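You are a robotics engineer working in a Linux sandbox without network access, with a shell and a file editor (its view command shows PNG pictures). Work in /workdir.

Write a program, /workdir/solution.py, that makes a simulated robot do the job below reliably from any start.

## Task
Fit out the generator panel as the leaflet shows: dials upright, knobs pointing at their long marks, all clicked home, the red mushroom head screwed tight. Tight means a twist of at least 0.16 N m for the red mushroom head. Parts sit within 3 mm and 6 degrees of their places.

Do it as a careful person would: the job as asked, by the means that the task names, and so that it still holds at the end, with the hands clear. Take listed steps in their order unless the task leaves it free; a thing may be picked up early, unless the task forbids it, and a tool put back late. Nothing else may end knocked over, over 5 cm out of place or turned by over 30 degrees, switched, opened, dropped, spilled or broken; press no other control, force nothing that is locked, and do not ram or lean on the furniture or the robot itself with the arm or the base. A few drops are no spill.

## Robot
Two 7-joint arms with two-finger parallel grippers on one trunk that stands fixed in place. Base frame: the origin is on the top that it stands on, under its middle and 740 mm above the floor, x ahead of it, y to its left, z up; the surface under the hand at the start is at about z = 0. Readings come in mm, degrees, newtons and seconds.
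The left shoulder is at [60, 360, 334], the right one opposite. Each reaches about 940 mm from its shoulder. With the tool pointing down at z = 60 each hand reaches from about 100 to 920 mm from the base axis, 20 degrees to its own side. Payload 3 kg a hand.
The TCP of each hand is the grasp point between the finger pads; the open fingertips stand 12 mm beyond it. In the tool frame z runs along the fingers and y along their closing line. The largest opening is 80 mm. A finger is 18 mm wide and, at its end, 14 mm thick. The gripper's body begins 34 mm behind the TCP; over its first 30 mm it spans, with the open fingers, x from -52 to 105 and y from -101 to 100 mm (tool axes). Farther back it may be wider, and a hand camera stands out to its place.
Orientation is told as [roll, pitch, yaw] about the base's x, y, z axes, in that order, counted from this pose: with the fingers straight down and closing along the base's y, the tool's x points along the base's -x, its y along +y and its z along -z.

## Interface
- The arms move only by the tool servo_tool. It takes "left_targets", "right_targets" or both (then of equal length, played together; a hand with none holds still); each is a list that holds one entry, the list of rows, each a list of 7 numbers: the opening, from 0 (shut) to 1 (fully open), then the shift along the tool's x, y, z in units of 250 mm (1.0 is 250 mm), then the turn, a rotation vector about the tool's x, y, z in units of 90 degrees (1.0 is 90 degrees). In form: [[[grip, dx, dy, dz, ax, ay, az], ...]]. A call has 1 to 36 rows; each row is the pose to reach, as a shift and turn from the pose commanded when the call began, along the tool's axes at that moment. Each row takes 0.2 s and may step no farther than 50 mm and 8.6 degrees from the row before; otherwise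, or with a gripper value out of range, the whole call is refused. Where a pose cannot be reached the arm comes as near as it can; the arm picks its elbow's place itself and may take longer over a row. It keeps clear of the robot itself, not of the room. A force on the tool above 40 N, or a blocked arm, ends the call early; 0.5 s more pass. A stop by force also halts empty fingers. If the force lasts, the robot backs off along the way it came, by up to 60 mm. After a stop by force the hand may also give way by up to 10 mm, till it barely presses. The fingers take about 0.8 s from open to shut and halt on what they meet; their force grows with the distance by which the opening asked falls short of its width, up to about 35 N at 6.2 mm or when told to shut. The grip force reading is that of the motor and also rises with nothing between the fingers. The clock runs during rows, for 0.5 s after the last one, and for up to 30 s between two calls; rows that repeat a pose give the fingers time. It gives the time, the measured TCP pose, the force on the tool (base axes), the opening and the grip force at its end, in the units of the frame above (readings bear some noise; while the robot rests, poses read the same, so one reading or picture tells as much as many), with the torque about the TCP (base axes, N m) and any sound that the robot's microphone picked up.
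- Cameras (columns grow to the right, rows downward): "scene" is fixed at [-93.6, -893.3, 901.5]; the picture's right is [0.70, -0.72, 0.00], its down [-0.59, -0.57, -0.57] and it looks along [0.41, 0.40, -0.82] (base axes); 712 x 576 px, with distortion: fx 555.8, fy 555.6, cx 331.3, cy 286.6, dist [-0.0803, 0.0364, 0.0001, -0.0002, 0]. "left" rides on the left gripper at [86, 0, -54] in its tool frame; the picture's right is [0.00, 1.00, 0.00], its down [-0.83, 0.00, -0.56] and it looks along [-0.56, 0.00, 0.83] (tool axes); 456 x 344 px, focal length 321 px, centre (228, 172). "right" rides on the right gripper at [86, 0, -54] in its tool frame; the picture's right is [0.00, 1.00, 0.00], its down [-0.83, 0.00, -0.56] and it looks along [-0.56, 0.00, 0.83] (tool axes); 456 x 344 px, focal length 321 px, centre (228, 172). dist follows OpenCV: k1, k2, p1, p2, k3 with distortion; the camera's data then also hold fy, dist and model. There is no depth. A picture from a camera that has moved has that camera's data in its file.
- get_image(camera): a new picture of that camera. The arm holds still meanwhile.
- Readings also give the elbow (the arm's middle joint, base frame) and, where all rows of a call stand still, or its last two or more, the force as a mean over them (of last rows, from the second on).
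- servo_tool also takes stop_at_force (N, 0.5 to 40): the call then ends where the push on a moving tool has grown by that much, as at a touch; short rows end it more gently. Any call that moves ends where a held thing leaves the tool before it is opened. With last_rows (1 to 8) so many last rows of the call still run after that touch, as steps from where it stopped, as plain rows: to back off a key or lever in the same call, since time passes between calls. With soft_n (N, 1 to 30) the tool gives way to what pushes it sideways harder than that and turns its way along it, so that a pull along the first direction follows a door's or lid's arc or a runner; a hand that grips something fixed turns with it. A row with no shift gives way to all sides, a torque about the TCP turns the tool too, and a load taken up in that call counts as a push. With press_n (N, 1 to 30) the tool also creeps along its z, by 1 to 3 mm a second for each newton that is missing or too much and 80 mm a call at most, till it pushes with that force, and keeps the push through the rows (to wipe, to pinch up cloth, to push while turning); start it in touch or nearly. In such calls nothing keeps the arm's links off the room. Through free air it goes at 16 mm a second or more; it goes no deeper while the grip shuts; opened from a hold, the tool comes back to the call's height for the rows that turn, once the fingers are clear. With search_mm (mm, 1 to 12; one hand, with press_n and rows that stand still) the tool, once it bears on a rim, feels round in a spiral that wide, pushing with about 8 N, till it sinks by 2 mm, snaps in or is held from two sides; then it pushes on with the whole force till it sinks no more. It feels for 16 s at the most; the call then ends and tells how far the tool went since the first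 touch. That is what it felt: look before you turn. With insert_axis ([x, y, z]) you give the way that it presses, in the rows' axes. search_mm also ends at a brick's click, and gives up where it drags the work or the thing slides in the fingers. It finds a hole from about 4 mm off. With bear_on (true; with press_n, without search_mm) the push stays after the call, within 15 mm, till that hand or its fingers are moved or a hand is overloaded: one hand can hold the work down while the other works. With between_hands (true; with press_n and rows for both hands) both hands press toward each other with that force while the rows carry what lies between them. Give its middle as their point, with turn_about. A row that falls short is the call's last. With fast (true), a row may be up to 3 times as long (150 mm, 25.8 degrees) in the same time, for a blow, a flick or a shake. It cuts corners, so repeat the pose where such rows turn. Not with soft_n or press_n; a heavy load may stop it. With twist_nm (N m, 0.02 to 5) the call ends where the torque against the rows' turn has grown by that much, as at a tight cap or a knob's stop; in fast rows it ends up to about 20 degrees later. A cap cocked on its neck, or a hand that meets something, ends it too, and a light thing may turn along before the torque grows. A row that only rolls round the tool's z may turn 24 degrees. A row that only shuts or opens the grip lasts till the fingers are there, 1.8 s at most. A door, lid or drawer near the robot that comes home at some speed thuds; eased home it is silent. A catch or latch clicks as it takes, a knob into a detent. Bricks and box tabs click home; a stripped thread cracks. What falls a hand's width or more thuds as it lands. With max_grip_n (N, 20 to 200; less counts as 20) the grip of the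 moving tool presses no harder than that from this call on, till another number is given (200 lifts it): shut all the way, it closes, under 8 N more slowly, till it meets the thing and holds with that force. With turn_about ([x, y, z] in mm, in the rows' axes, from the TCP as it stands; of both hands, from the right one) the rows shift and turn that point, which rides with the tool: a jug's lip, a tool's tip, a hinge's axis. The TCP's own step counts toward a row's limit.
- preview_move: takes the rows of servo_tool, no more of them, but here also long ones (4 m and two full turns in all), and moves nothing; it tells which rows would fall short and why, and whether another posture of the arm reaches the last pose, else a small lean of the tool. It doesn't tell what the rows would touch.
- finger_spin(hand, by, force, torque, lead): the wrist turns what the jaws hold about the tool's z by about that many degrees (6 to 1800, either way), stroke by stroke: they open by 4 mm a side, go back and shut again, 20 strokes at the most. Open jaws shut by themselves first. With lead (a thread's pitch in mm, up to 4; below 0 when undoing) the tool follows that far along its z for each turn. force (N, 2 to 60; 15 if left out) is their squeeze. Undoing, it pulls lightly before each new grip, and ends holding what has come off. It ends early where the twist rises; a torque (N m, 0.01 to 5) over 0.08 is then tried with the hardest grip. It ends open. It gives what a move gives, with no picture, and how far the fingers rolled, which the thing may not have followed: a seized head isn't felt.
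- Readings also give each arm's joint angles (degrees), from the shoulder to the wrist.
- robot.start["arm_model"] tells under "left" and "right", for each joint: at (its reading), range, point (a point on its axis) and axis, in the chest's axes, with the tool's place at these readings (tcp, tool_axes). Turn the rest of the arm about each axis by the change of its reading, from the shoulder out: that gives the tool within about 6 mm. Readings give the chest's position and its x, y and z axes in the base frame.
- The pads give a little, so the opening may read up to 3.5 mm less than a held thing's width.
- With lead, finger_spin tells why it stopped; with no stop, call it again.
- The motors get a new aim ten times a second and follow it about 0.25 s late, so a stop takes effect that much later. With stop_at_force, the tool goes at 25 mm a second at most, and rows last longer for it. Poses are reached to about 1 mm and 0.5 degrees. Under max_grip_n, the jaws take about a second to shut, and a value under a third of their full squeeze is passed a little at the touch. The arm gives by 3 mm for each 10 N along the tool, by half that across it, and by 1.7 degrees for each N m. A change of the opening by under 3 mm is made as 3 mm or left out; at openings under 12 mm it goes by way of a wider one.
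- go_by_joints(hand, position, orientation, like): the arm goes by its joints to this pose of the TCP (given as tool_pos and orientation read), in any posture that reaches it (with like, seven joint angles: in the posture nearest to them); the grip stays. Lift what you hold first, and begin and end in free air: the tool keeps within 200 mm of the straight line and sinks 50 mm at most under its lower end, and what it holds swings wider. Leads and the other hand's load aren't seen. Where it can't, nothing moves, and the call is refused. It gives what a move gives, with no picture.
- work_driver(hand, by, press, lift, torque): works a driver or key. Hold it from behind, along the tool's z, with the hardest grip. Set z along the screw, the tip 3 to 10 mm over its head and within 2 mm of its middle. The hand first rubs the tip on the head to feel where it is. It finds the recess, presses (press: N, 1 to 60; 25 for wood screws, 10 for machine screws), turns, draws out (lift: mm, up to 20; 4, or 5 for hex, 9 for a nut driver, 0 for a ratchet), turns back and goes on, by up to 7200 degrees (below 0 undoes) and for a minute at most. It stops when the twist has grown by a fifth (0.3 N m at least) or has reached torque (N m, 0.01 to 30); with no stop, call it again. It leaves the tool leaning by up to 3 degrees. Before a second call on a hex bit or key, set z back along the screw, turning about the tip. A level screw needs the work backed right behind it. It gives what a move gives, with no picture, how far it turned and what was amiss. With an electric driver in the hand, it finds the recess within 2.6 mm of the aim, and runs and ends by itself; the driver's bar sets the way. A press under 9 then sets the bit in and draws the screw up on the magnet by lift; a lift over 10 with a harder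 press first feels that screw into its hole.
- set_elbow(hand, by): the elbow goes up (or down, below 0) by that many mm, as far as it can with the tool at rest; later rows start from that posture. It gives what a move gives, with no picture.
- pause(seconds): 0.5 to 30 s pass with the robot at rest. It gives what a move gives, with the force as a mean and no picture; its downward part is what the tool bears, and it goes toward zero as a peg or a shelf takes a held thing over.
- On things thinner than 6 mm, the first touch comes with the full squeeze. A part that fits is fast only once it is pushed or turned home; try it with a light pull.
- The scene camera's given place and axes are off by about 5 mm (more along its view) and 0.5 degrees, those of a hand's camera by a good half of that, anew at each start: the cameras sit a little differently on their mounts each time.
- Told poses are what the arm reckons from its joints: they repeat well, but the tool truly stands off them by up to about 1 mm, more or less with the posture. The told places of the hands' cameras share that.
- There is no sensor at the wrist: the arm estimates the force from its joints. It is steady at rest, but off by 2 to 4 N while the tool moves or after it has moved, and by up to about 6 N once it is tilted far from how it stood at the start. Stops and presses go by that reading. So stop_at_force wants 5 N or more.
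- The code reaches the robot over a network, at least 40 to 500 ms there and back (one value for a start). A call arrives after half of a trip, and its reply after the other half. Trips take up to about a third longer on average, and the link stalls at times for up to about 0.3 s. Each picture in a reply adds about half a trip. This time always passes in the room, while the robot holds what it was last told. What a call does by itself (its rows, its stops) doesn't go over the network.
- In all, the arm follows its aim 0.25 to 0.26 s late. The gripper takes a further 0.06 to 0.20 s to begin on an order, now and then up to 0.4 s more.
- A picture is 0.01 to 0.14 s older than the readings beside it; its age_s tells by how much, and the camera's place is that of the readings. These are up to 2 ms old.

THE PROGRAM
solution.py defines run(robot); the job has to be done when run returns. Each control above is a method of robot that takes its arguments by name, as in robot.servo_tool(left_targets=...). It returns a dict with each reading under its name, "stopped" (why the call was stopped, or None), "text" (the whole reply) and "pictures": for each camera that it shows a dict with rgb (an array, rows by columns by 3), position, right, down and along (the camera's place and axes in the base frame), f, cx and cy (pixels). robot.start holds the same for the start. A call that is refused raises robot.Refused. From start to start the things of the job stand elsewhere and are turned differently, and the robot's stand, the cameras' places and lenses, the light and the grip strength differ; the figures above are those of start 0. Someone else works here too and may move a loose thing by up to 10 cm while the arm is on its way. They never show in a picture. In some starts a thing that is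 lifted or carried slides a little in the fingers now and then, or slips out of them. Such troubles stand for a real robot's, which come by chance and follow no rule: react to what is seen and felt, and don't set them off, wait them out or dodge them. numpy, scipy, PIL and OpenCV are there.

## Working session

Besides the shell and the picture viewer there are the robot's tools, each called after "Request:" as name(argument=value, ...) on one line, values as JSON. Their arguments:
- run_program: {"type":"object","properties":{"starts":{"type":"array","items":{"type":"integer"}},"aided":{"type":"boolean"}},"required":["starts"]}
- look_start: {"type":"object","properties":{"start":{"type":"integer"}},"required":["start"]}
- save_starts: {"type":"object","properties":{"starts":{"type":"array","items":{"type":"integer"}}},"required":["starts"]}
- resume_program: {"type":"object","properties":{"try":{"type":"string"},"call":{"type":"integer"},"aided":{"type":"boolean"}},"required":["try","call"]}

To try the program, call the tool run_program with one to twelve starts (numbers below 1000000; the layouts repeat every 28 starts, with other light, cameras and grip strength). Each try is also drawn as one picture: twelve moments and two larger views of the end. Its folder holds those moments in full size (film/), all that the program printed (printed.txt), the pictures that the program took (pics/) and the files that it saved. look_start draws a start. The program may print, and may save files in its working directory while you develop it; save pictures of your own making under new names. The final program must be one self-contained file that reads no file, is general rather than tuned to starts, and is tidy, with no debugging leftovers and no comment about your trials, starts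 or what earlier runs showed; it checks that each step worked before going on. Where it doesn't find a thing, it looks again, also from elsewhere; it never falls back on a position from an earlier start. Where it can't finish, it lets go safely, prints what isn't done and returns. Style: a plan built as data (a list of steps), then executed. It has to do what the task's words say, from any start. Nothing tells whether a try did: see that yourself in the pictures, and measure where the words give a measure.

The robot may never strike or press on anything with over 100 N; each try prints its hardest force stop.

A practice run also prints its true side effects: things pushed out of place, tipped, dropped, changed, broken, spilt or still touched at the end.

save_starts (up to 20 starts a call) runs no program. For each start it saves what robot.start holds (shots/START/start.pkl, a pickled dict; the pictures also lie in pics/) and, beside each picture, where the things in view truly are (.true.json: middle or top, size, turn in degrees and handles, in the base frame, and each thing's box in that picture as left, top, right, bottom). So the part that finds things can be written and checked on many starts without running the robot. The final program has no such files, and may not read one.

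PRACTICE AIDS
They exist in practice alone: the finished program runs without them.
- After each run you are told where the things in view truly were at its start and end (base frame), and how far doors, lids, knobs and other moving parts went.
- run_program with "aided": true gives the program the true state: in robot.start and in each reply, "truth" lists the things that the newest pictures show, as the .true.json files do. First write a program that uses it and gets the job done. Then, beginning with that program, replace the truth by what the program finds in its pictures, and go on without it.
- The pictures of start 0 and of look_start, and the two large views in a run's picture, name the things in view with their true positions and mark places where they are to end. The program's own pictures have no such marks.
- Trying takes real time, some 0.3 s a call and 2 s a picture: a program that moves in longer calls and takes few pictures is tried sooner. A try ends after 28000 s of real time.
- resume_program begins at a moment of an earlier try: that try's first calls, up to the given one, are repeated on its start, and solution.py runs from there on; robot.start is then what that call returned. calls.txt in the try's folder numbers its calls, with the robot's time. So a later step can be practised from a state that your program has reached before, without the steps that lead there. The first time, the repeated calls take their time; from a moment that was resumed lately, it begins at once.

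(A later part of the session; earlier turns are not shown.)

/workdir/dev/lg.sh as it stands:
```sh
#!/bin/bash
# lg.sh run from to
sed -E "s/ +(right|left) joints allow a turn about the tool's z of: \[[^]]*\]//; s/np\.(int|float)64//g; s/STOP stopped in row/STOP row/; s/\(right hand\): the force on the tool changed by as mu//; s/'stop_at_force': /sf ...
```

Request:
run_program(starts=[12,8,15,3,5,10,14], aided=true)

```text
start 12: the program ran to its end; ended at 228 s after 94 calls; force stops 0; side effects: none; picture: runs/025_start12/film.png
truly, at the start (base frame, mm): yellow stop collar middle [460.0, -227.0, 5.0], turned -96.0 degrees; black panel meter middle [166.0, -263.0, 21.0], turned -86.0 degrees; grey panel meter middle [452.0, -147.0, 21.0], turned -104.0 degrees; white panel meter middle [350.0, -153.0, 21.0], turned -115.0 degrees; white pilot lamp middle [490.0, -675.0, 19.0], turned -125.0 degrees; yellow pilot lamp middle [250.0, -654.0, 19.0], turned -116.0 degrees; green pilot lamp middle [203.0, -719.0, 19.0], turned -105.0 degrees; blue pilot lamp middle [346.0, -717.0, 19.0], turned -102.0 degrees; red pilot lamp middle [289.0, -722.0, 19.0], turned -91.0 degrees; square green pushbutton middle [361.0, -653.0, 19.0], turned -85.0 degrees; square red pushbutton middle [484.0, -748.0, 19.0], turned -89.0 degrees; square black pushbutton middle [188.0, -660.0, 19.0], turned -104.0 degrees; black pointer knob middle [307.0, -225.0, 10.0], turned -124.0 degrees; blue pointer knob middle [177.0, -341.0, 10.0], turned -84.0 degrees; red mushroom head middle [369.0, -228.0, 13.0], turned -80.0 degrees; teal caddy middle [333.0, 25.0, 14.0], turned -90.0 degrees
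truly, at the end (base frame, mm): black panel meter middle [139.0, -18.0, 21.0], turned -112.0 degrees; white panel meter middle [350.0, -153.0, 21.0], turned -115.0 degrees; white pilot lamp middle [490.0, -675.0, 19.0], turned -125.0 degrees; yellow pilot lamp middle [250.0, -654.0, 19.0], turned -116.0 degrees; green pilot lamp middle [203.0, -719.0, 19.0], turned -105.0 degrees; blue pilot lamp middle [346.0, -717.0, 19.0], turned -102.0 degrees; red pilot lamp middle [289.0, -722.0, 19.0], turned -91.0 degrees; square green pushbutton middle [361.0, -653.0, 19.0], turned -85.0 degrees; square red pushbutton middle [484.0, -748.0, 19.0], turned -89.0 degrees; square black pushbutton middle [188.0, -660.0, 19.0], turned -104.0 degrees; black pointer knob middle [307.0, -225.0, 10.0], turned -124.0 degrees; blue pointer knob middle [268.0, -566.0, 60.0], turned -95.0 degrees; leaflet middle [620.0, -377.0, 133.0], turned -88.0 degrees

start 8: the program ran to its end; ended at 139 s after 73 calls; force stops 0; side effects: none; picture: runs/025_start8/film.png
truly, at the start (base frame, mm): yellow stop collar middle [447.0, -242.0, 5.0], turned -85.0 degrees; grey panel meter middle [420.0, -150.0, 21.0], turned -81.0 degrees; white panel meter middle [329.0, -160.0, 21.0], turned -112.0 degrees; white pilot lamp middle [408.0, -751.0, 19.0], turned -87.0 degrees; yellow pilot lamp middle [292.0, -663.0, 19.0], turned -85.0 degrees; green pilot lamp middle [357.0, -748.0, 19.0], turned -107.0 degrees; blue pilot lamp middle [423.0, -677.0, 19.0], turned -101.0 degrees; red pilot lamp middle [236.0, -713.0, 19.0], turned -100.0 degrees; square green pushbutton middle [376.0, -674.0, 19.0], turned -86.0 degrees; square red pushbutton middle [483.0, -689.0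, 19.0], turned -68.0 degrees; square black pushbutton middle [169.0, -621.0, 19.0], turned -106.0 degrees; red mushroom head middle [358.0, -246.0, 13.0], turned -112.0 degrees; leaflet middle [604.0, -415.0, 133.0], turned -85.0 degrees
truly, at the end (base frame, mm): yellow stop collar middle [447.0, -242.0, 5.0], turned -85.0 degrees; black panel meter middle [172.0, -153.0, 21.0], turned -102.0 degrees; white panel meter middle [329.0, -160.0, 21.0], turned -112.0 degrees; white pilot lamp middle [408.0, -751.0, 19.0], turned -87.0 degrees; yellow pilot lamp middle [321.0, -642.0, 13.0], turned -110.0 degrees; green pilot lamp middle [357.0, -748.0, 19.0], turned -107.0 degrees; blue pilot lamp middle [423.0, -677.0, 19.0], turned -101.0 degrees; red pilot lamp middle [230.0, -721.0, 19.0], turned -102.0 degrees; square green pushbutton middle [376.0, -674.0, 19.0], turned -86.0 degrees; square red pushbutton middle [483.0, -689.0, 19.0], turned -68.0 degrees; square black pushbutton middle [169.0, -621.0, 19.0], turned -106.0 degrees; black pointer knob middle [184.0, -264.0, 10.0], turned -115.0 degrees; blue pointer knob middle [260.0, -182.0, 10.0], turned -72.0 degrees; red mushroom head middle [409.0, -204.0, 13.0], turned -111.0 degrees; teal caddy middle [333.0, 25.0, 14.0], turned -90.0 degrees; leaflet middle [604.0, -415.0, 133.0], turned -85.0 degrees
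yellow lamp: the yellow lamp is gone from its place
yellow lamp: things have shifted round the yellow lamp
yellow lamp: the fingers missed the yellow lamp
X yellow lamp no hand can get at the yellow lamp
X red mushroom head the fingers missed the red mushroom head

start 15: the program ran to its end; ended at 722 s after 383 calls; force stops 0; side effects: gp mushroom is still touched; picture: runs/025_start15/film.png
truly, at the start (base frame, mm): yellow stop collar middle [439.0, -263.0, 5.0], turned -109.0 degrees; black panel meter middle [178.0, -217.0, 21.0], turned -78.0 degrees; grey panel meter middle [472.0, -135.0, 21.0], turned -64.0 degrees; white panel meter middle [367.0, -162.0, 21.0], turned -80.0 degrees; white pilot lamp middle [408.0, -755.0, 19.0], turned -100.0 degrees; yellow pilot lamp middle [180.0, -610.0, 19.0], turned -90.0 degrees; green pilot lamp middle [240.0, -723.0, 19.0], turned -89.0 degrees; blue pilot lamp middle [296.0, -654.0, 19.0], turned -127.0 degrees; red pilot lamp middle [325.0, -744.0, 19.0], turned -117.0 degrees; square green pushbutton middle [371.0, -665.0, 19.0], turned -95.0 degrees; square red pushbutton middle [488.0, -700.0, 19.0], turned -104.0 degrees; square black pushbutton middle [108.0, -619.0, 19.0], turned -129.0 degrees; black pointer knob middle [301.0, -230.0, 10.0], turned -80.0 degrees; blue pointer knob middle [288.0, -179.0, 10.0], turned -101.0 degrees; red mushroom head middle [366.0, -245.0, 13.0], turned -72.0 degrees; teal caddy middle [333.0, 25.0, 14.0], turned -90.0 degrees
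truly, at the end (base frame, mm): yellow stop collar middle [390.0, -562.0, 55.0], turned -169.0 degrees; black panel meter middle [178.0, -217.0, 21.0], turned -78.0 degrees; grey panel meter middle [472.0, -135.0, 21.0], turned -64.0 degrees; white pilot lamp middle [408.0, -755.0, 19.0], turned -100.0 degrees; red mushroom head middle [137.0, 11.0, 152.0], turned 57.0 degrees; air duster can middle [233.0, 180.0, 50.0], turned -90.0 degrees; lens brush middle [299.0, 180.0, 48.0], turned -90.0 degrees; teal caddy middle [333.0, 25.0, 14.0], turned -90.0 degrees; small spray bottle middle [366.0, 180.0, 50.0], turned -90.0 degrees; swab tube middle [433.0, 180.0, 40.0], turned -90.0 degrees
blue lamp: the blue lamp is gone from its place
blue lamp: the blue lamp is gone from its place
blue lamp: the blue lamp is gone from its place
blue lamp: the blue lamp is gone from its place
blue lamp: the blue lamp is gone from its place
blue lamp: the blue lamp is gone from its place
blue lamp: the blue lamp is gone from its place
blue lamp: the blue lamp is gone from its place
blue lamp: the blue lamp is gone from its place
blue lamp: the blue lamp is gone from its place
blue lamp: the blue lamp is gone from its place
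blue lamp: the blue lamp is gone from its place
blue lamp: the blue lamp is gone from its place
blue lamp: the blue lamp is gone from its place
X blue lamp too many attempts have failed
red mushroom head: the right arm cannot reach [ 390. -562.   86.]
red mushroom head: the right arm cannot reach [ 390. -562.   86.]
red mushroom head: the right arm cannot reach [ 390. -562.   86.]
red mushroom head: the right arm cannot reach [ 391. -562.   85.]
red mushroom head: the right arm cannot reach [ 390. -562.   87.]
red mushroom head: the right arm cannot reach [ 390. -562.   86.]
red mushroom head: the right arm cannot reach [ 390. -562.   86.]
red mushroom head: the right arm cannot reach [ 390. -562.   86.]
red mushroom head: the right arm cannot reach [ 390. -562.   86.]
red mushroom head: the right arm cannot reach [ 390. -562.   86.]
red mushroom head: the right arm cannot reach [ 390. -562.   86.]
red mushroom head: the right arm cannot reach [ 390. -562.   86.]
red mushroom head: the right arm cannot reach [ 391. -562.   86.]
X red mushroom head too many attempts have failed

start 3: the program ran to its end; ended at 642 s after 317 calls; force stops 6, the hardest at 40 N; side effects: none; picture: runs/025_start3/film.png
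truly, at the start (base frame, mm): yellow stop collar middle [433.0, -156.0, 5.0], turned -101.0 degrees; black panel meter middle [118.0, -129.0, 21.0], turned -82.0 degrees; grey panel meter middle [516.0, -98.0, 21.0], turned -104.0 degrees; white panel meter middle [397.0, -66.0, 21.0], turned -92.0 degrees; white pilot lamp middle [459.0, -503.0, 19.0], turned -104.0 degrees; yellow pilot lamp middle [264.0, -546.0, 19.0], turned -85.0 degrees; green pilot lamp middle [187.0, -631.0, 19.0], turned -97.0 degrees; blue pilot lamp middle [463.0, -563.0, 19.0], turned -105.0 degrees; red pilot lamp middle [262.0, -599.0, 19.0], turned -118.0 degrees; square green pushbutton middle [370.0, -576.0, 19.0], turned -81.0 degrees; square red pushbutton middle [413.0, -636.0, 19.0], turned -79.0 degrees; square black pushbutton middle [173.0, -508.0, 19.0], turned -109.0 degrees; black pointer knob middle [185.0, -216.0, 10.0], turned -78.0 degrees; blue pointer knob middle [317.0, -71.0, 10.0], turned -70.0 degrees; red mushroom head middle [354.0, -135.0, 13.0], turned -101.0 degrees; teal caddy middle [333.0, 125.0, 14.0], turned -90.0 degrees
truly, at the end (base frame, mm): black panel meter middle [118.0, -129.0, 21.0], turned -82.0 degrees; white panel meter middle [397.0, -66.0, 21.0], turned -92.0 degrees; white pilot lamp middle [459.0, -503.0, 19.0], turned -104.0 degrees; yellow pilot lamp middle [264.0, -546.0, 19.0], turned -85.0 degrees; green pilot lamp middle [187.0, -631.0, 19.0], turned -97.0 degrees; blue pilot lamp middle [463.0, -563.0, 19.0], turned -105.0 degrees; red pilot lamp middle [262.0, -599.0, 19.0], turned -118.0 degrees; square green pushbutton middle [268.0, -234.0, 45.0], turned 90.0 degrees; square red pushbutton middle [413.0, -636.0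, 19.0], turned -79.0 degrees; square black pushbutton middle [173.0, -508.0, 19.0], turned -109.0 degrees; black pointer knob middle [185.0, -216.0, 10.0], turned -78.0 degrees; blue pointer knob middle [268.0, -466.0, 60.0], turned -89.0 degrees; leaflet middle [601.0, -384.0, 133.0], turned -87.0 degrees
blue knob: things have shifted round the blue knob

start 5: the program ran to its end; ended at 468 s after 265 calls; force stops 1, the hardest at 40 N; side effects: none; picture: runs/025_start5/film.png
truly, at the start (base frame, mm): yellow stop collar middle [487.0, -153.0, 5.0], turned -104.0 degrees; black panel meter middle [133.0, -83.0, 21.0], turned -65.0 degrees; grey panel meter middle [493.0, -67.0, 21.0], turned -103.0 degrees; white panel meter middle [385.0, -52.0, 21.0], turned -105.0 degrees; white pilot lamp middle [362.0, -657.0, 19.0], turned -88.0 degrees; yellow pilot lamp middle [201.0, -490.0, 19.0], turned -69.0 degrees; green pilot lamp middle [287.0, -549.0, 19.0], turned -100.0 degrees; blue pilot lamp middle [468.0, -594.0, 19.0], turned -91.0 degrees; red pilot lamp middle [417.0, -538.0, 19.0], turned -91.0 degrees; square green pushbutton middle [348.0, -554.0, 19.0], turned -87.0 degrees; square red pushbutton middle [470.0, -545.0, 19.0], turned -123.0 degrees; square black pushbutton middle [141.0, -529.0, 19.0], turned -94.0 degrees; black pointer knob middle [168.0, -232.0, 10.0], turned -58.0 degrees; blue pointer knob middle [294.0, -79.0, 10.0], turned -99.0 degrees; red mushroom head middle [370.0, -139.0, 13.0], turned -96.0 degrees; teal caddy middle [333.0, 125.0, 14.0], turned -90.0 degrees
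truly, at the end (base frame, mm): yellow stop collar middle [487.0, -153.0, 5.0], turned -104.0 degrees; black panel meter middle [133.0, -83.0, 21.0], turned -65.0 degrees; grey panel meter middle [493.0, -67.0, 21.0], turned -103.0 degrees; white panel meter middle [385.0, -52.0, 21.0], turned -105.0 degrees; white pilot lamp middle [260.0, -72.0, 19.0], turned -130.0 degrees; yellow pilot lamp middle [201.0, -490.0, 19.0], turned -69.0 degrees; green pilot lamp middle [287.0, -549.0, 19.0], turned -100.0 degrees; blue pilot lamp middle [468.0, -594.0, 19.0], turned -91.0 degrees; red pilot lamp middle [417.0, -538.0, 19.0], turned -91.0 degrees; square green pushbutton middle [268.0, -234.0, 45.0], turned 0.0 degrees; square red pushbutton middle [470.0, -545.0, 19.0], turned -123.0 degrees; square black pushbutton middle [141.0, -529.0, 19.0], turned -94.0 degrees; black pointer knob middle [168.0, -232.0, 10.0], turned -58.0 degrees; blue pointer knob middle [382.0, -391.0, 29.0], turned 119.0 degrees; red mushroom head middle [370.0, -139.0, 13.0], turned -96.0 degrees; air duster can middle [233.0, 280.0, 50.0], turned -90.0 degrees
green button: the green button is gone from its place
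blue knob: the right arm stopped 472 mm short: stopped (right hand): the held thing left the tool; the commanded pose is now the measured one
blue knob: the blue knob slipped out of the fingers
X blue knob the blue knob is not in sight

start 10: the program ran to its end; ended at 255 s after 135 calls; force stops 0; side effects: none; picture: runs/025_start10/film.png
truly, at the start (base frame, mm): yellow stop collar middle [444.0, -257.0, 5.0], turned -83.0 degrees; black panel meter middle [221.0, -145.0, 21.0], turned -104.0 degrees; grey panel meter middle [435.0, -169.0, 21.0], turned -76.0 degrees; white panel meter middle [313.0, -147.0, 21.0], turned -86.0 degrees; white pilot lamp middle [358.0, -728.0, 19.0], turned -97.0 degrees; yellow pilot lamp middle [259.0, -634.0, 19.0], turned -97.0 degrees; green pilot lamp middle [232.0, -747.0, 19.0], turned -102.0 degrees; blue pilot lamp middle [473.0, -667.0, 19.0], turned -82.0 degrees; red pilot lamp middle [267.0, -697.0, 19.0], turned -82.0 degrees; square green pushbutton middle [344.0, -674.0, 19.0], turned -85.0 degrees; square red pushbutton middle [414.0, -740.0, 19.0], turned -59.0 degrees; square black pushbutton middle [197.0, -650.0, 19.0], turned -81.0 degrees; black pointer knob middle [292.0, -218.0, 10.0], turned -96.0 degrees; blue pointer knob middle [207.0, -231.0, 10.0], turned -95.0 degrees; red mushroom head middle [351.0, -215.0, 13.0], turned -99.0 degrees; leaflet middle [602.0, -462.0, 133.0], turned -90.0 degrees
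truly, at the end (base frame, mm): yellow stop collar middle [444.0, -257.0, 5.0], turned -83.0 degrees; black panel meter middle [221.0, -145.0, 21.0], turned -104.0 degrees; grey panel meter middle [435.0, -169.0, 21.0], turned -76.0 degrees; white panel meter middle [370.0, -117.0, 21.0], turned -82.0 degrees; white pilot lamp middle [359.0, -729.0, 19.0], turned -94.0 degrees; yellow pilot lamp middle [325.0, -392.0, 45.0], turned 127.0 degrees; green pilot lamp middle [232.0, -747.0, 19.0], turned -102.0 degrees; blue pilot lamp middle [473.0, -667.0, 19.0], turned -82.0 degrees; red pilot lamp middle [267.0, -697.0, 19.0], turned -82.0 degrees; square red pushbutton middle [414.0, -740.0, 19.0], turned -59.0 degrees; square black pushbutton middle [197.0, -650.0, 19.0], turned -81.0 degrees; black pointer knob middle [292.0, -218.0, 10.0], turned -96.0 degrees; blue pointer knob middle [207.0, -231.0, 10.0], turned -95.0 degrees; red mushroom head middle [351.0, -215.0, 13.0], turned -99.0 degrees; leaflet middle [602.0, -462.0, 133.0], turned -90.0 degrees; teal caddy middle [333.0, 25.0, 14.0], turned -90.0 degrees
X white meter the white meter is gone from its place

start 14: the program ran to its end; ended at 373 s after 156 calls; force stops 0; side effects: none; picture: runs/025_start14/film.png
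truly, at the start (base frame, mm): yellow stop collar middle [465.0, -136.0, 5.0], turned -96.0 degrees; black panel meter middle [251.0, -64.0, 21.0], turned -128.0 degrees; grey panel meter middle [416.0, -56.0, 21.0], turned -108.0 degrees; white panel meter middle [345.0, -33.0, 21.0], turned -92.0 degrees; white pilot lamp middle [346.0, -640.0, 19.0], turned -79.0 degrees; yellow pilot lamp middle [239.0, -562.0, 19.0], turned -92.0 degrees; green pilot lamp middle [114.0, -577.0, 19.0], turned -86.0 degrees; blue pilot lamp middle [412.0, -544.0, 19.0], turned -109.0 degrees; red pilot lamp middle [408.0, -636.0, 19.0], turned -84.0 degrees; square green pushbutton middle [464.0, -454.0, 19.0], turned -73.0 degrees; square red pushbutton middle [504.0, -556.0, 19.0], turned -116.0 degrees; square black pushbutton middle [179.0, -550.0, 19.0], turned -100.0 degrees; black pointer knob middle [191.0, -238.0, 10.0], turned -84.0 degrees; red mushroom head middle [372.0, -131.0, 13.0], turned -86.0 degrees; leaflet middle [615.0, -275.0, 133.0], turned -93.0 degrees; teal caddy middle [333.0, 125.0, 14.0], turned -90.0 degrees
truly, at the end (base frame, mm): yellow stop collar middle [465.0, -136.0, 5.0], turned -96.0 degrees; grey panel meter middle [416.0, -56.0, 21.0], turned -108.0 degrees; white panel meter middle [345.0, -33.0, 21.0], turned -92.0 degrees; white pilot lamp middle [346.0, -640.0, 19.0], turned -79.0 degrees; yellow pilot lamp middle [239.0, -562.0, 19.0], turned -92.0 degrees; green pilot lamp middle [114.0, -577.0, 19.0], turned -86.0 degrees; blue pilot lamp middle [474.0, -515.0, 19.0], turned -104.0 degrees; red pilot lamp middle [408.0, -636.0, 19.0], turned -84.0 degrees; square green pushbutton middle [464.0, -454.0, 19.0], turned -73.0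 degrees; square red pushbutton middle [504.0, -556.0, 19.0], turned -116.0 degrees; square black pushbutton middle [179.0, -550.0, 19.0], turned -100.0 degrees; black pointer knob middle [191.0, -238.0, 10.0], turned -84.0 degrees; red mushroom head middle [372.0, -131.0, 13.0], turned -86.0 degrees; leaflet middle [615.0, -275.0, 133.0], turned -93.0 degrees
black meter: the black meter is gone from its place
black meter: the black meter is gone from its place
black meter: the black meter is gone from its place
black meter: the black meter is gone from its place
black meter: the black meter is gone from its place
black meter: the black meter is gone from its place
black meter: the black meter is gone from its place
black meter: the black meter is gone from its place
black meter: the black meter is gone from its place
black meter: the black meter is gone from its place
black meter: the black meter is gone from its place
black meter: the black meter is gone from its place
black meter: the black meter is gone from its place
black meter: the black meter is gone from its place
X black meter too many attempts have failed
X blue lamp the blue lamp is gone from its place
```

```bash
cd /workdir; dev/lg.sh 025_start8 18 80 200
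```

```text
[ 18   38s]    r PIC p008
[ 19   45s]    r go_by [ 477.2 -174.2  306.2] y24.0 l33.9 r0.1 w80.0 F [-2.  -0.4  0.8]   
[ 20   46s]    r PIC p009
[ 21   52s]    r go_by [ 439.7 -459.8  306.9] y-14.6 l34.0 r0.0 w80.0 F [ 0.4 -1.4  0.2]   
[ 22   53s]    r PIC p010
[ 23   58s]    r go_by [ 459.5 -715.8  306.5] y-41.6 l34.1 r0.2 w80.0 F [-0.6 -0.2  0.6]   
[ 24   58s]    r PIC p011
[ 25   62s]    r go_by [ 204.1 -726.1  307. ] y-68.4 l33.8 r-0.1 w80.0 F [-0.1 -1.3  0.3]   
[ 26   63s]    r PIC p012
[ 26   71s] survey 
     black meter (array([ 172.9, -152.8,    0. ]), -12)
     grey meter (array([ 420.2, -150.1,    0. ]), 9)
     white meter (array([ 329.5, -160.8,    0. ]), -22)
     yellow collar (array([ 447.3, -242.6,    0. ]), 0)
     red mushroom head (array([ 358.1, -247. ,    0. ]), 0)
     white lamp (array([ 408. , -751.2,    0. ]), 0)
     yellow lamp (array([ 292. , -663.7,    0. ]), 0)
     green lamp (array([ 356.7, -748.4,    0. ]), 0)
     blue lamp (array([ 423.2, -677.2,    0. ]), 0)
     red lamp (array([ 235.5, -712.9,    0. ]), 0)
     green button (array([ 375.8, -674.3,   -0. ]), 3)
     red button (array([ 483.3, -689.6,    0. ]), 22)
     black button (array([ 169.3, -621.4,    0. ]), 74)
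     black knob (array([ 184.9, -263.7,    0. ]), -24)
     blue knob (array([ 260.6, -181.7,    0. ]), 19) (42.7s)
[ 26   72s] plan_grasp yellow lamp cost 0.0 right [ 292.  -663.7   41.5] y-52.5 l35.0 r0.0 RELAY tilt 0.0
[ 27   77s]    r go_by [ 291.6 -663.5  160. ] y-52.5 l35.0 r0.0 w80.0 F [-1.4 -2.8  1. ]   
[ 28   79s]    r servo [ 292.4 -664.    96.2] y-52.5 l34.9 r0.2 w35.9 F [-1.3 -2.5  1.3]   
[ 30   80s]    r PIC p013
[ 30   80s] review yellow lamp err [ 0.7 -0.9  0. ] yaw 0.0 tilt 0.0/0 foot 0.0/0.0; red lamp; black button (0.3s)
[ 31   84s]    r servo [ 292.3 -663.9   41.5] y-52.5 l35.3 r0.0 w35.9 F [-0.1 -1.9  1.2] {sf(8)}  
[ 32   85s]    r servo [ 292.3 -664.    41.6] y-52.5 l35.3 r0.0 w26.9 F [-0.1 -1.8  1.4]   
[ 33   89s]    r servo [ 292.5 -663.4  160.3] y-52.4 l35.3 r-0.1 w26.9 F [-1.2 -2.1 -0.3]   
[ 34   97s]    r go_by [ 294.8 -684.   159.8] y120.0 l-20.2 r-0.1 w26.9 F [-0.9 -0.5  0.2]   
[ 35  100s]    r servo [ 296.  -684.3   94.9] y120.0 l-19.7 r0.2 w26.9 F [-0.4 -1.9  1.5]   
[ 37  104s]    r servo [ 294.7 -683.9   39.3] y119.9 l-20.1 r-0.3 w26.9 F [-0.8 -1.   0.6] {sf(10)}  
[ 38  106s]    r servo [ 294.8 -683.9   39.3] y119.9 l-20.0 r-0.3 w59.7 F [-0.8 -1.   0.8]   
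[ 39  109s]    r servo [ 295.4 -683.8  159.6] y119.9 l-20.0 r-0.3 w59.7 F [-1.9 -1.4 -0.4]   
[ 39  109s] TOPPLED yellow lamp
[ 39  109s] ===== yellow lamp
[ 39  109s] LOCATE yellow lamp
[ 40  110s]    r servo [ 295.5 -684.   159.4] y119.9 l-20.0 r-0.3 w80.0 F [-2.  -1.3 -0.3]   
[ 41  114s]    r go_by [ 309.7 -700.5  237.4] y-53.9 l34.0 r0.3 w80.0 F [-0.3 -2.1 -1.4]   
[ 42  116s]    r PIC p014
[ 42  116s] review white lamp; yellow lamp err [-0.5  1.2 13.4] yaw -0.0 tilt 55.0/81 foot 15.5/-9.0; green lamp; blue lamp; red lamp; green button; black button (0.2s)
[ 42  117s] plan_grasp yellow lamp cost 14.0 right [ 278.9 -667.    31. ] y-23.7 l0.0 r0.0 RELAY tilt 55
[ 43  120s]    r go_by [ 278.9 -667.3  159.9] y-23.8 l0.0 r0.0 w80.0 F [-0.4 -2.  -0.1]   
[ 44  121s]    r servo [ 278.6 -666.9   85.3] y-23.8 l0.1 r0.1 w43.7 F [ 0.3 -1.   0.7]   
[ 46  123s]    r PIC p015
[ 46  124s] review red lamp; green button (0.7s)
[ 46  124s] PRINT yellow lamp: the yellow lamp is gone from its place
[ 46  124s] LOCATE yellow lamp
[ 47  125s]    r servo [ 278.5 -666.9   85.6] y-23.8 l0.1 r0.1 w80.0 F [ 0.5 -1.   0.8]   
[ 48  128s]    r servo [ 278.3 -666.5  160.5] y-23.8 l0.1 r0.0 w80.0 F [ 0.2 -1.2 -1.6]   
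[ 49  130s]    r go_by [ 311.2 -703.   237.3] y-54.0 l33.9 r-0.1 w80.0 F [-1.4 -1.9  1. ]   
[ 50  131s]    r PIC p016
[ 50  131s] review white lamp; yellow lamp err [-0.4  0.9 13.4] yaw 0.0 tilt 55.0/81 foot 15.5/-9.0; green lamp; blue lamp; red lamp; green button; black button (0.2s)
[ 50  133s] plan_grasp yellow lamp cost 14.0 right [ 278.9 -667.3   31. ] y-23.7 l0.0 r0.0 RELAY tilt 55
[ 51  136s]    r go_by [ 279.3 -667.1  160. ] y-23.7 l-0.2 r0.0 w80.0 F [ 0.6 -0.6  0. ]   
[ 52  137s]    r servo [ 278.3 -667.6   86.2] y-23.7 l0.2 r0.1 w43.7 F [ 0.4 -1.  -0.1]   
[ 54  138s]    r PIC p017
[ 54  139s] review yellow lamp err [-6.6  2.3 13.4] yaw 0.0 tilt 55.0/81 foot 15.5/-9.0; red lamp; green button (0.6s)
[ 54  139s] PRINT yellow lamp: things have shifted round the yellow lamp
[ 54  140s] plan_grasp yellow lamp cost 18.0 right [ 273.3 -666.    31. ] y-24.7 l5.0 r0.0 RELAY tilt 55
[ 55  143s]    r servo [ 278.5 -667.   159.6] y-23.7 l0.1 r0.1 w43.7 F [-0.7 -0.2 -1.1]   
[ 56  144s]    r go_by [ 273.3 -666.1  159.7] y-24.6 l5.0 r0.0 w43.7 F [0.2 0.5 0.2]   
[ 57  145s]    r servo [ 273.6 -665.9   86.6] y-24.7 l5.1 r0.0 w43.7 F [-0.3 -1.   0.5]   
[ 59  146s]    r PIC p018
[ 59  148s] review yellow lamp err [-8.8  3.4 13.4] yaw -0.0 tilt 55.0/81 foot 15.5/-9.0; red lamp (1.2s)
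[ 60  152s]    r servo [ 270.9 -665.1   30.3] y-24.2 l5.0 r-0.0 w43.7 F [-0.4 -0.4  1.2] {sf(8)}  
[ 61  153s]    r servo [ 270.9 -664.9   30.6] y-24.2 l5.0 r-0.0 w0.0 F [-0.4 -0.5  0.6]   
[ 62  155s]    r servo [ 270.8 -664.8   30.6] y-24.2 l5.0 r-0.0 w44.1 F [-0.4 -0.5  0.6]   
[ 62  155s] PRINT yellow lamp: the fingers missed the yellow lamp
[ 62  155s] LOCATE yellow lamp
[ 63  156s]    r servo [ 270.8 -664.8   30.6] y-24.2 l5.0 r-0.0 w80.0 F [-0.5 -0.5  0.6]   
[ 64  159s]    r servo [ 270.4 -664.7  160.5] y-24.2 l5.0 r-0.0 w80.0 F [ 0.2 -0.3 -0.8]   
[ 65  161s]    r go_by [ 302.2 -700.6  237. ] y-54.9 l33.9 r0.2 w80.0 F [-1.7 -1.  -0.4]   
[ 66  162s]    r PIC p019
[ 66  162s] review white lamp; green lamp; blue lamp; red lamp; green button; black button; yellow lamp err [ 0.3 -0.8  0.2] yaw 0.0 tilt 81.0/81 foot 10.3/-8.0 (0.5s)
[ 66  164s] PRINT X yellow lamp no hand can get at the yellow lamp
[ 66  164s] plan_grasp red mushroom head cost 0.0 right [ 358.1 -247.    23.9] y67.5 l30.0 r0.0 RELAY tilt 0.0
[ 67  168s]    r go_by [ 357.8 -246.6  159.7] y67.8 l30.1 r-0.2 w80.0 F [ 0.3 -1.6  0.8]   
[ 68  170s]    r servo [ 358.4 -247.2   78.8] y67.0 l29.9 r-0.1 w48.0 F [-0.3 -0.8  1.1]   
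[ 70  172s]    r PIC p020
[ 70  172s] review red mushroom head err [ 0.4 -0.7  0. ] yaw -0.0 tilt 0.0/0 foot 0.0/0.0 (0.6s)
[ 71  176s]    r servo [ 357.9 -246.6   24.3] y67.6 l29.7 r0.4 w48.0 F [ 0.1 -0.2 -0.2] {sf(8)}  
[ 72  177s]    r servo [ 358.  -246.7   24.2] y67.6 l29.7 r0.4 w0.0 F [-0.1 -0.1 -0.2]   
[ 73  178s]    r servo [ 358.  -246.7   24.2] y67.6 l29.7 r0.4 w48.4 F [-0.1 -0.1 -0.2]   
[ 73  178s] PRINT X red mushroom head the fingers missed the red mushroom head
[ 73  178s] END
```

```bash
cd /workdir; grep -H "slipped out" runs/02*/log.txt | cut -c1-150; dev/lg.sh 025_start5 120 240 190 | grep -v "PIC\|preview" | tail -75
```

```text
runs/022_start1/log.txt:[150  602s] PRINT yellow lamp: the yellow lamp slipped out of the fingers
runs/022_start13/log.txt:[ 36  129s] PRINT black meter: the black meter slipped out of the fingers
runs/022_start13/log.txt:[274  942s] PRINT black button: the black button slipped out of the fingers
runs/022_start8/log.txt:[298 1026s] PRINT black button: the black button slipped out of the fingers
runs/025_start5/log.txt:[232  620s] PRINT blue knob: the blue knob slipped out of the fingers
[171  433s]    r servo [138.   29.9 159.9] y-112.3 l-15.0 r-0.4 w33.5 F [ 0.5  0.6 -2.2]   
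[171  433s] LOCATE blue knob
[172  434s]    r servo [138.   30.3 160.3] y-112.3 l-15.0 r-0.4 w79.9 F [ 0.6  0.6 -1.6]   
[173  440s]    r go_by [134.7  12.9 340.6] y78.5 l10.0 r0.0 w79.9 F [ 0.4  1.8 -1.1]   
[174  441s]    r go_by [134.6  12.9 340.2] y78.6 l10.1 r0.0 w79.9 F [ 0.4  1.8 -0.9]   
[175  443s]    r go_by [145.8  67.5 236.9] y78.6 l34.0 r-0.1 w79.9 F [0.7 0.8 1. ]   
[176  444s] review black meter; white lamp; blue knob err [-0.8 -0.2 -0.5] yaw -167.1 tilt 0.0/0 foot 0.0/0.0 (0.7s)
[176  446s] plan_grasp blue knob cost 9.5 right [135.2  22.8  17.5] y-162.1 l0.0 r0.0 RELAY tilt 0
[177  451s]    r go_by [135.1  12.2 340.3] y78.6 l9.7 r-0.1 w79.9 F [ 0.   2.6 -0.5]   
[178  452s]    r go_by [133.2  13.3 339.9] y78.6 l9.8 r-0.1 w79.9 F [ 1.2  1.3 -0.3]   
[179  456s]    r go_by [135.   23.1 160.3] y-162.2 l0.1 r0.1 w79.9 F [1.4 0.5 0.2]   
[180  458s]    r servo [135.2  23.   72.6] y-162.2 l0.1 r0.2 w33.8 F [ 0.  -1.   0.3]   
[182  460s] review blue knob err [-0.7  0.1 -0.5] yaw -167.6 tilt 0.0/0 foot 0.0/0.0 (1.2s)
[183  465s]    r servo [135.   23.   17.4] y-162.2 l-0.2 r-0.2 w33.8 F [ 0.4 -0.6  2. ] {sf(8)}  
[184  467s]    r servo [135.   23.   17.3] y-162.2 l-0.2 r-0.2 w24.1 F [ 0.4 -0.6  2. ]   
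[185  471s]    r servo [134.5  22.5 159.6] y-162.2 l-0.3 r-0.2 w24.1 F [ 1.1  0.1 -0.9]   
[186  478s]    r go_by [132.8  13.3 340.2] y79.2 l10.1 r0.1 w24.1 F [ 0.5  0.  -1.4]   
[187  480s]    r go_by [135.8  12.2 340. ] y78.7 l10.1 r0.1 w24.1 F [-0.3  0.6 -0.3]   
[188  483s]    r go_by [138.7  24.8 160.1] y52.7 l0.1 r-0.1 w24.1 F [ 0.4 -0.4  2.1]   
[189  486s]    r servo [137.8  24.2  72.2] y52.2 l-0.1 r-0.2 w24.1 F [ 1.4 -0.3  1.4]   
[191  490s]    r servo [138.   24.2  29.8] y52.6 l0.0 r0.3 w24.1 F [ 0.9 -0.2  2. ] {sf(10)}  
[192  494s]    r servo [138.1  24.3  17.3] y52.7 l0.0 r0.3 w24.1 F [ 2.4 -0.8  2.8] {sf(6)} STOP row 10  
[193  495s]    r servo [138.1  24.2  17.3] y52.6 l0.0 r0.3 w34.2 F [ 2.4 -0.8  2.6]   
[194  498s]    r servo [137.4  23.9 160.4] y52.6 l0.0 r0.4 w34.2 F [ 1.1  0.8 -1.4]   
[194  499s] plan_grasp blue knob cost 0.8 right [138.   24.   20.4] y67.5 l30.0 r0.0 direct tilt 0
[195  501s]    r go_by [137.8  23.8 160.1] y67.5 l30.0 r-0.1 w34.2 F [ 0.9  1.3 -0.3]   
[196  503s]    r servo [138.4  25.   75.7] y67.5 l30.0 r-0.1 w34.2 F [-0.5 -0.3  2. ]   
[198  505s] review blue knob err [-0.2  0.3 -0.5] yaw -169.2 tilt 0.0/0 foot -0.0/0.0 (1.5s)
[199  510s]    r servo [136.8  24.1  20.6] y65.9 l30.0 r0.3 w34.2 F [1.2 0.1 1.7] {sf(8)}  
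[200  512s]    r servo [136.8  24.1  20.6] y65.9 l30.0 r0.3 w23.8 F [1.2 0.1 1.9]   
[201  517s]    r servo [136.5  23.3 159.7] y66.0 l30.0 r0.3 w23.8 F [ 0.9  1.5 -2.1]   
[202  525s]    r go_by [ 276.5 -470.1  160. ] y-29.9 l30.0 r0.0 w23.4 F [ 1.9  0.3 -0.8]   
[203  527s]    r servo [ 267.8 -465.8  127. ] y-29.9 l29.9 r0.0 w23.4 F [ 0.2 -0.5  1.2]   
[205  531s]    r servo [ 267.7 -465.2   95.6] y-30.4 l30.0 r0.0 w23.4 F [0.6 1.1 2.3] {sf(10)}  
[206  532s] panel_seen HELD blue knob err [-0.1 -0.3 -0.5] yaw -169.4 tilt 0.0/0 foot 75.0/75.0; panel shift [ 0.5 -0.3 -0.3] (0.0s)
[206  532s] load_seen err [-0.1 -0.3 -0.5] yaw -168.7 tilt 0.0/0 foot 75.0/75.0 (0.0s)
[207  534s]    r servo [ 267.8 -465.2   93.5] y-30.4 l30.0 r0.0 w23.4 F [0.5 1.2 1.7]   
[208  539s]    r servo [ 268.  -466.1   74.3] y-30.8 l30.1 r-0.1 w23.4 F [ 0.8 -0.3  0.7] {sf(12)}  
[209  545s]    r servo [ 267.9 -466.1   70. ] y-30.8 l30.0 r-0.1 w23.8 F [ 1.  -0.4  0. ] {sf(22)} STOP row 14  
[210  546s]    r servo [ 267.8 -466.1   73.6] y-30.9 l29.9 r0.0 w23.8 F [ 2.5 -1.8 -0.6]   
[211  551s]    r servo [ 267.8 -466.3   69.8] y-30.9 l30.0 r0.0 w23.8 F [ 3.1 -0.6  2. ] {sf(30)} STOP row 12  
[212  554s]    r servo [ 267.7 -466.1   72.6] y-30.9 l29.9 r0.0 w23.8 F [ 2.9 -1.8  0.3]   
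[213  557s]    r servo [ 266.4 -465.2   94.7] y-30.5 l30.0 r0.0 w23.8 F [ 1.7 -0.2 -1.7]   
[214  558s] panel_seen HELD blue knob err [ 0.6 -0.3 -1.4] yaw -168.8 tilt 0.0/0 foot 74.1/75.0; panel shift [ 0.5 -0.4 -0.1] (0.0s)
[214  558s] load_seen err [ 0.6 -0.3 -1.4] yaw -169.1 tilt 0.0/0 foot 74.1/75.0 (0.0s)
[215  559s]    r servo [ 268.  -465.4   92.7] y-30.4 l30.0 r0.0 w23.8 F [0.7 0.  0. ]   
[216  564s]    r servo [ 268.4 -465.9   74.7] y-30.4 l30.0 r0.0 w23.8 F [0.5 0.6 1.9] {sf(12)}  
[217  570s]    r servo [ 268.6 -466.2   69.4] y-30.3 l30.1 r-0.1 w23.8 F [0.3 1.2 0. ] {sf(22)} STOP row 15  
[218  572s]    r servo [ 268.6 -466.1   72.4] y-30.4 l30.0 r0.0 w23.8 F [ 1.2  0.5 -1. ]   
[219  578s]    r servo [ 268.7 -466.1   68.6] y-30.3 l30.0 r-0.1 w23.4 F [ 0.7 -0.3  0.2] {sf(30)} STOP row 16  
[220  580s]    r servo [ 267.9 -466.    71.4] y-30.3 l30.0 r-0.1 w23.4 F [ 1.9 -0.5 -1. ]   
[221  584s]    r servo [ 268.2 -466.    95.7] y-30.4 l30.0 r0.0 w23.4 F [ 0.9 -0.4 -2. ]   
[222  585s] panel_seen HELD blue knob err [ 0.4 -0.1 -2.4] yaw -169.0 tilt 0.0/0 foot 75.1/77.0; panel shift [ 0.7 -0.2 -0.2] (0.0s)
[222  585s] load_seen err [ 0.4 -0.1 -2.4] yaw -169.2 tilt 0.0/0 foot 75.1/77.0 (0.0s)
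[223  586s]    r servo [ 268.3 -466.1   93.6] y-30.4 l30.0 r0.0 w23.4 F [1.  0.  0.4]   
[224  592s]    r servo [ 268.1 -465.7   74.9] y-29.8 l30.1 r-0.1 w23.4 F [ 1.5 -1.   2.8] {sf(12)} STOP row 13  
[225  600s]    r servo [ 268.  -465.8   68.4] y-30.3 l30.0 r-0.1 w23.4 F [1.1 0.7 0.2] {sf(22)} STOP row 18  
[226  601s]    r servo [ 268.  -465.8   71.9] y-30.4 l29.9 r-0.1 w23.4 F [ 3.3 -1.3 -1.5]   
[227  606s]    r servo [ 268.  -465.7   68.2] y-30.3 l30.0 r-0.1 w23.4 F [-0.1  0.7  0.3] {sf(30)} STOP row 12 (right hand): the force on the tool passed its limit stops so far: 1, the harde
[228  607s]    r servo [ 268.  -465.7   71. ] y-30.3 l30.0 r-0.1 w23.4 F [ 0.2  0.2 -1.2]   stops so far: 1, the hardest at 40 N
[229  611s]    r servo [ 268.2 -465.7   95.5] y-30.3 l30.0 r-0.1 w23.4 F [-0.5 -0.2 -1.7]   stops so far: 1, the hardest at 40 N
[230  615s]    r servo [ 277.5 -470.6  160.1] y-30.4 l30.0 r0.0 w23.4 F [-0.6  0.  -1.2]   stops so far: 1, the hardest at 40 N
[231  618s]    r go_by [ 321.3 -411.1  162.8] y-15.3 l30.0 r-0.4 w0.0 F [ 1.  -0.5 -1.3]  STOP stopped (right hand): the held thing left the tool; the commanded pose stops so far: 1, the har
[231  618s] PRINT blue knob: the right arm stopped 472 mm short: stopped (right hand): the held thing left the tool; the commanded pose is now the measured one
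[232  620s]    r go_by [ 361.4 -588.1  159.6] y-37.9 l30.0 r0.3 w0.0 F [1.6 1.3 0.1]   stops so far: 1, the hardest at 40 N
[232  620s] PRINT blue knob: the blue knob slipped out of the fingers
[232  620s] LOCATE blue knob
[233  621s]    r servo [ 361.6 -587.8  159.9] y-37.8 l29.9 r0.2 w79.6 F [ 1.1 -0.1 -0.8]   stops so far: 1, the hardest at 40 N
[234  623s]    r go_by [ 303.7 -483.9  237.4] y-26.8 l33.7 r-0.1 w79.6 F [ 1.9 -0.1 -1.4]   stops so far: 1, the hardest at 40 N
[235  624s] review green lamp; black button; yellow lamp (0.6s)
[236  627s]    r go_by [ 308.3 -354.9  237.5] y1.3 l33.8 r0.0 w79.6 F [ 2.1 -1.7 -0.6]   stops so far: 1, the hardest at 40 N
[237  629s] review red mushroom head; yellow lamp; green lamp; black button; black knob (0.3s)
[238  632s]    r go_by [ 296.1 -605.1  237.4] y-46.3 l34.1 r0.1 w79.6 F [1.7 2.  0.3]   stops so far: 1, the hardest at 40 N
[239  634s] review yellow lamp; green lamp; red lamp; black button (0.4s)
[240  636s]    r go_by [ 185.3 -495.5  237.7] y-47.3 l33.7 r0.1 w79.6 F [ 2.2 -0.9  0. ]   stops so far: 1, the hardest at 40 N
```

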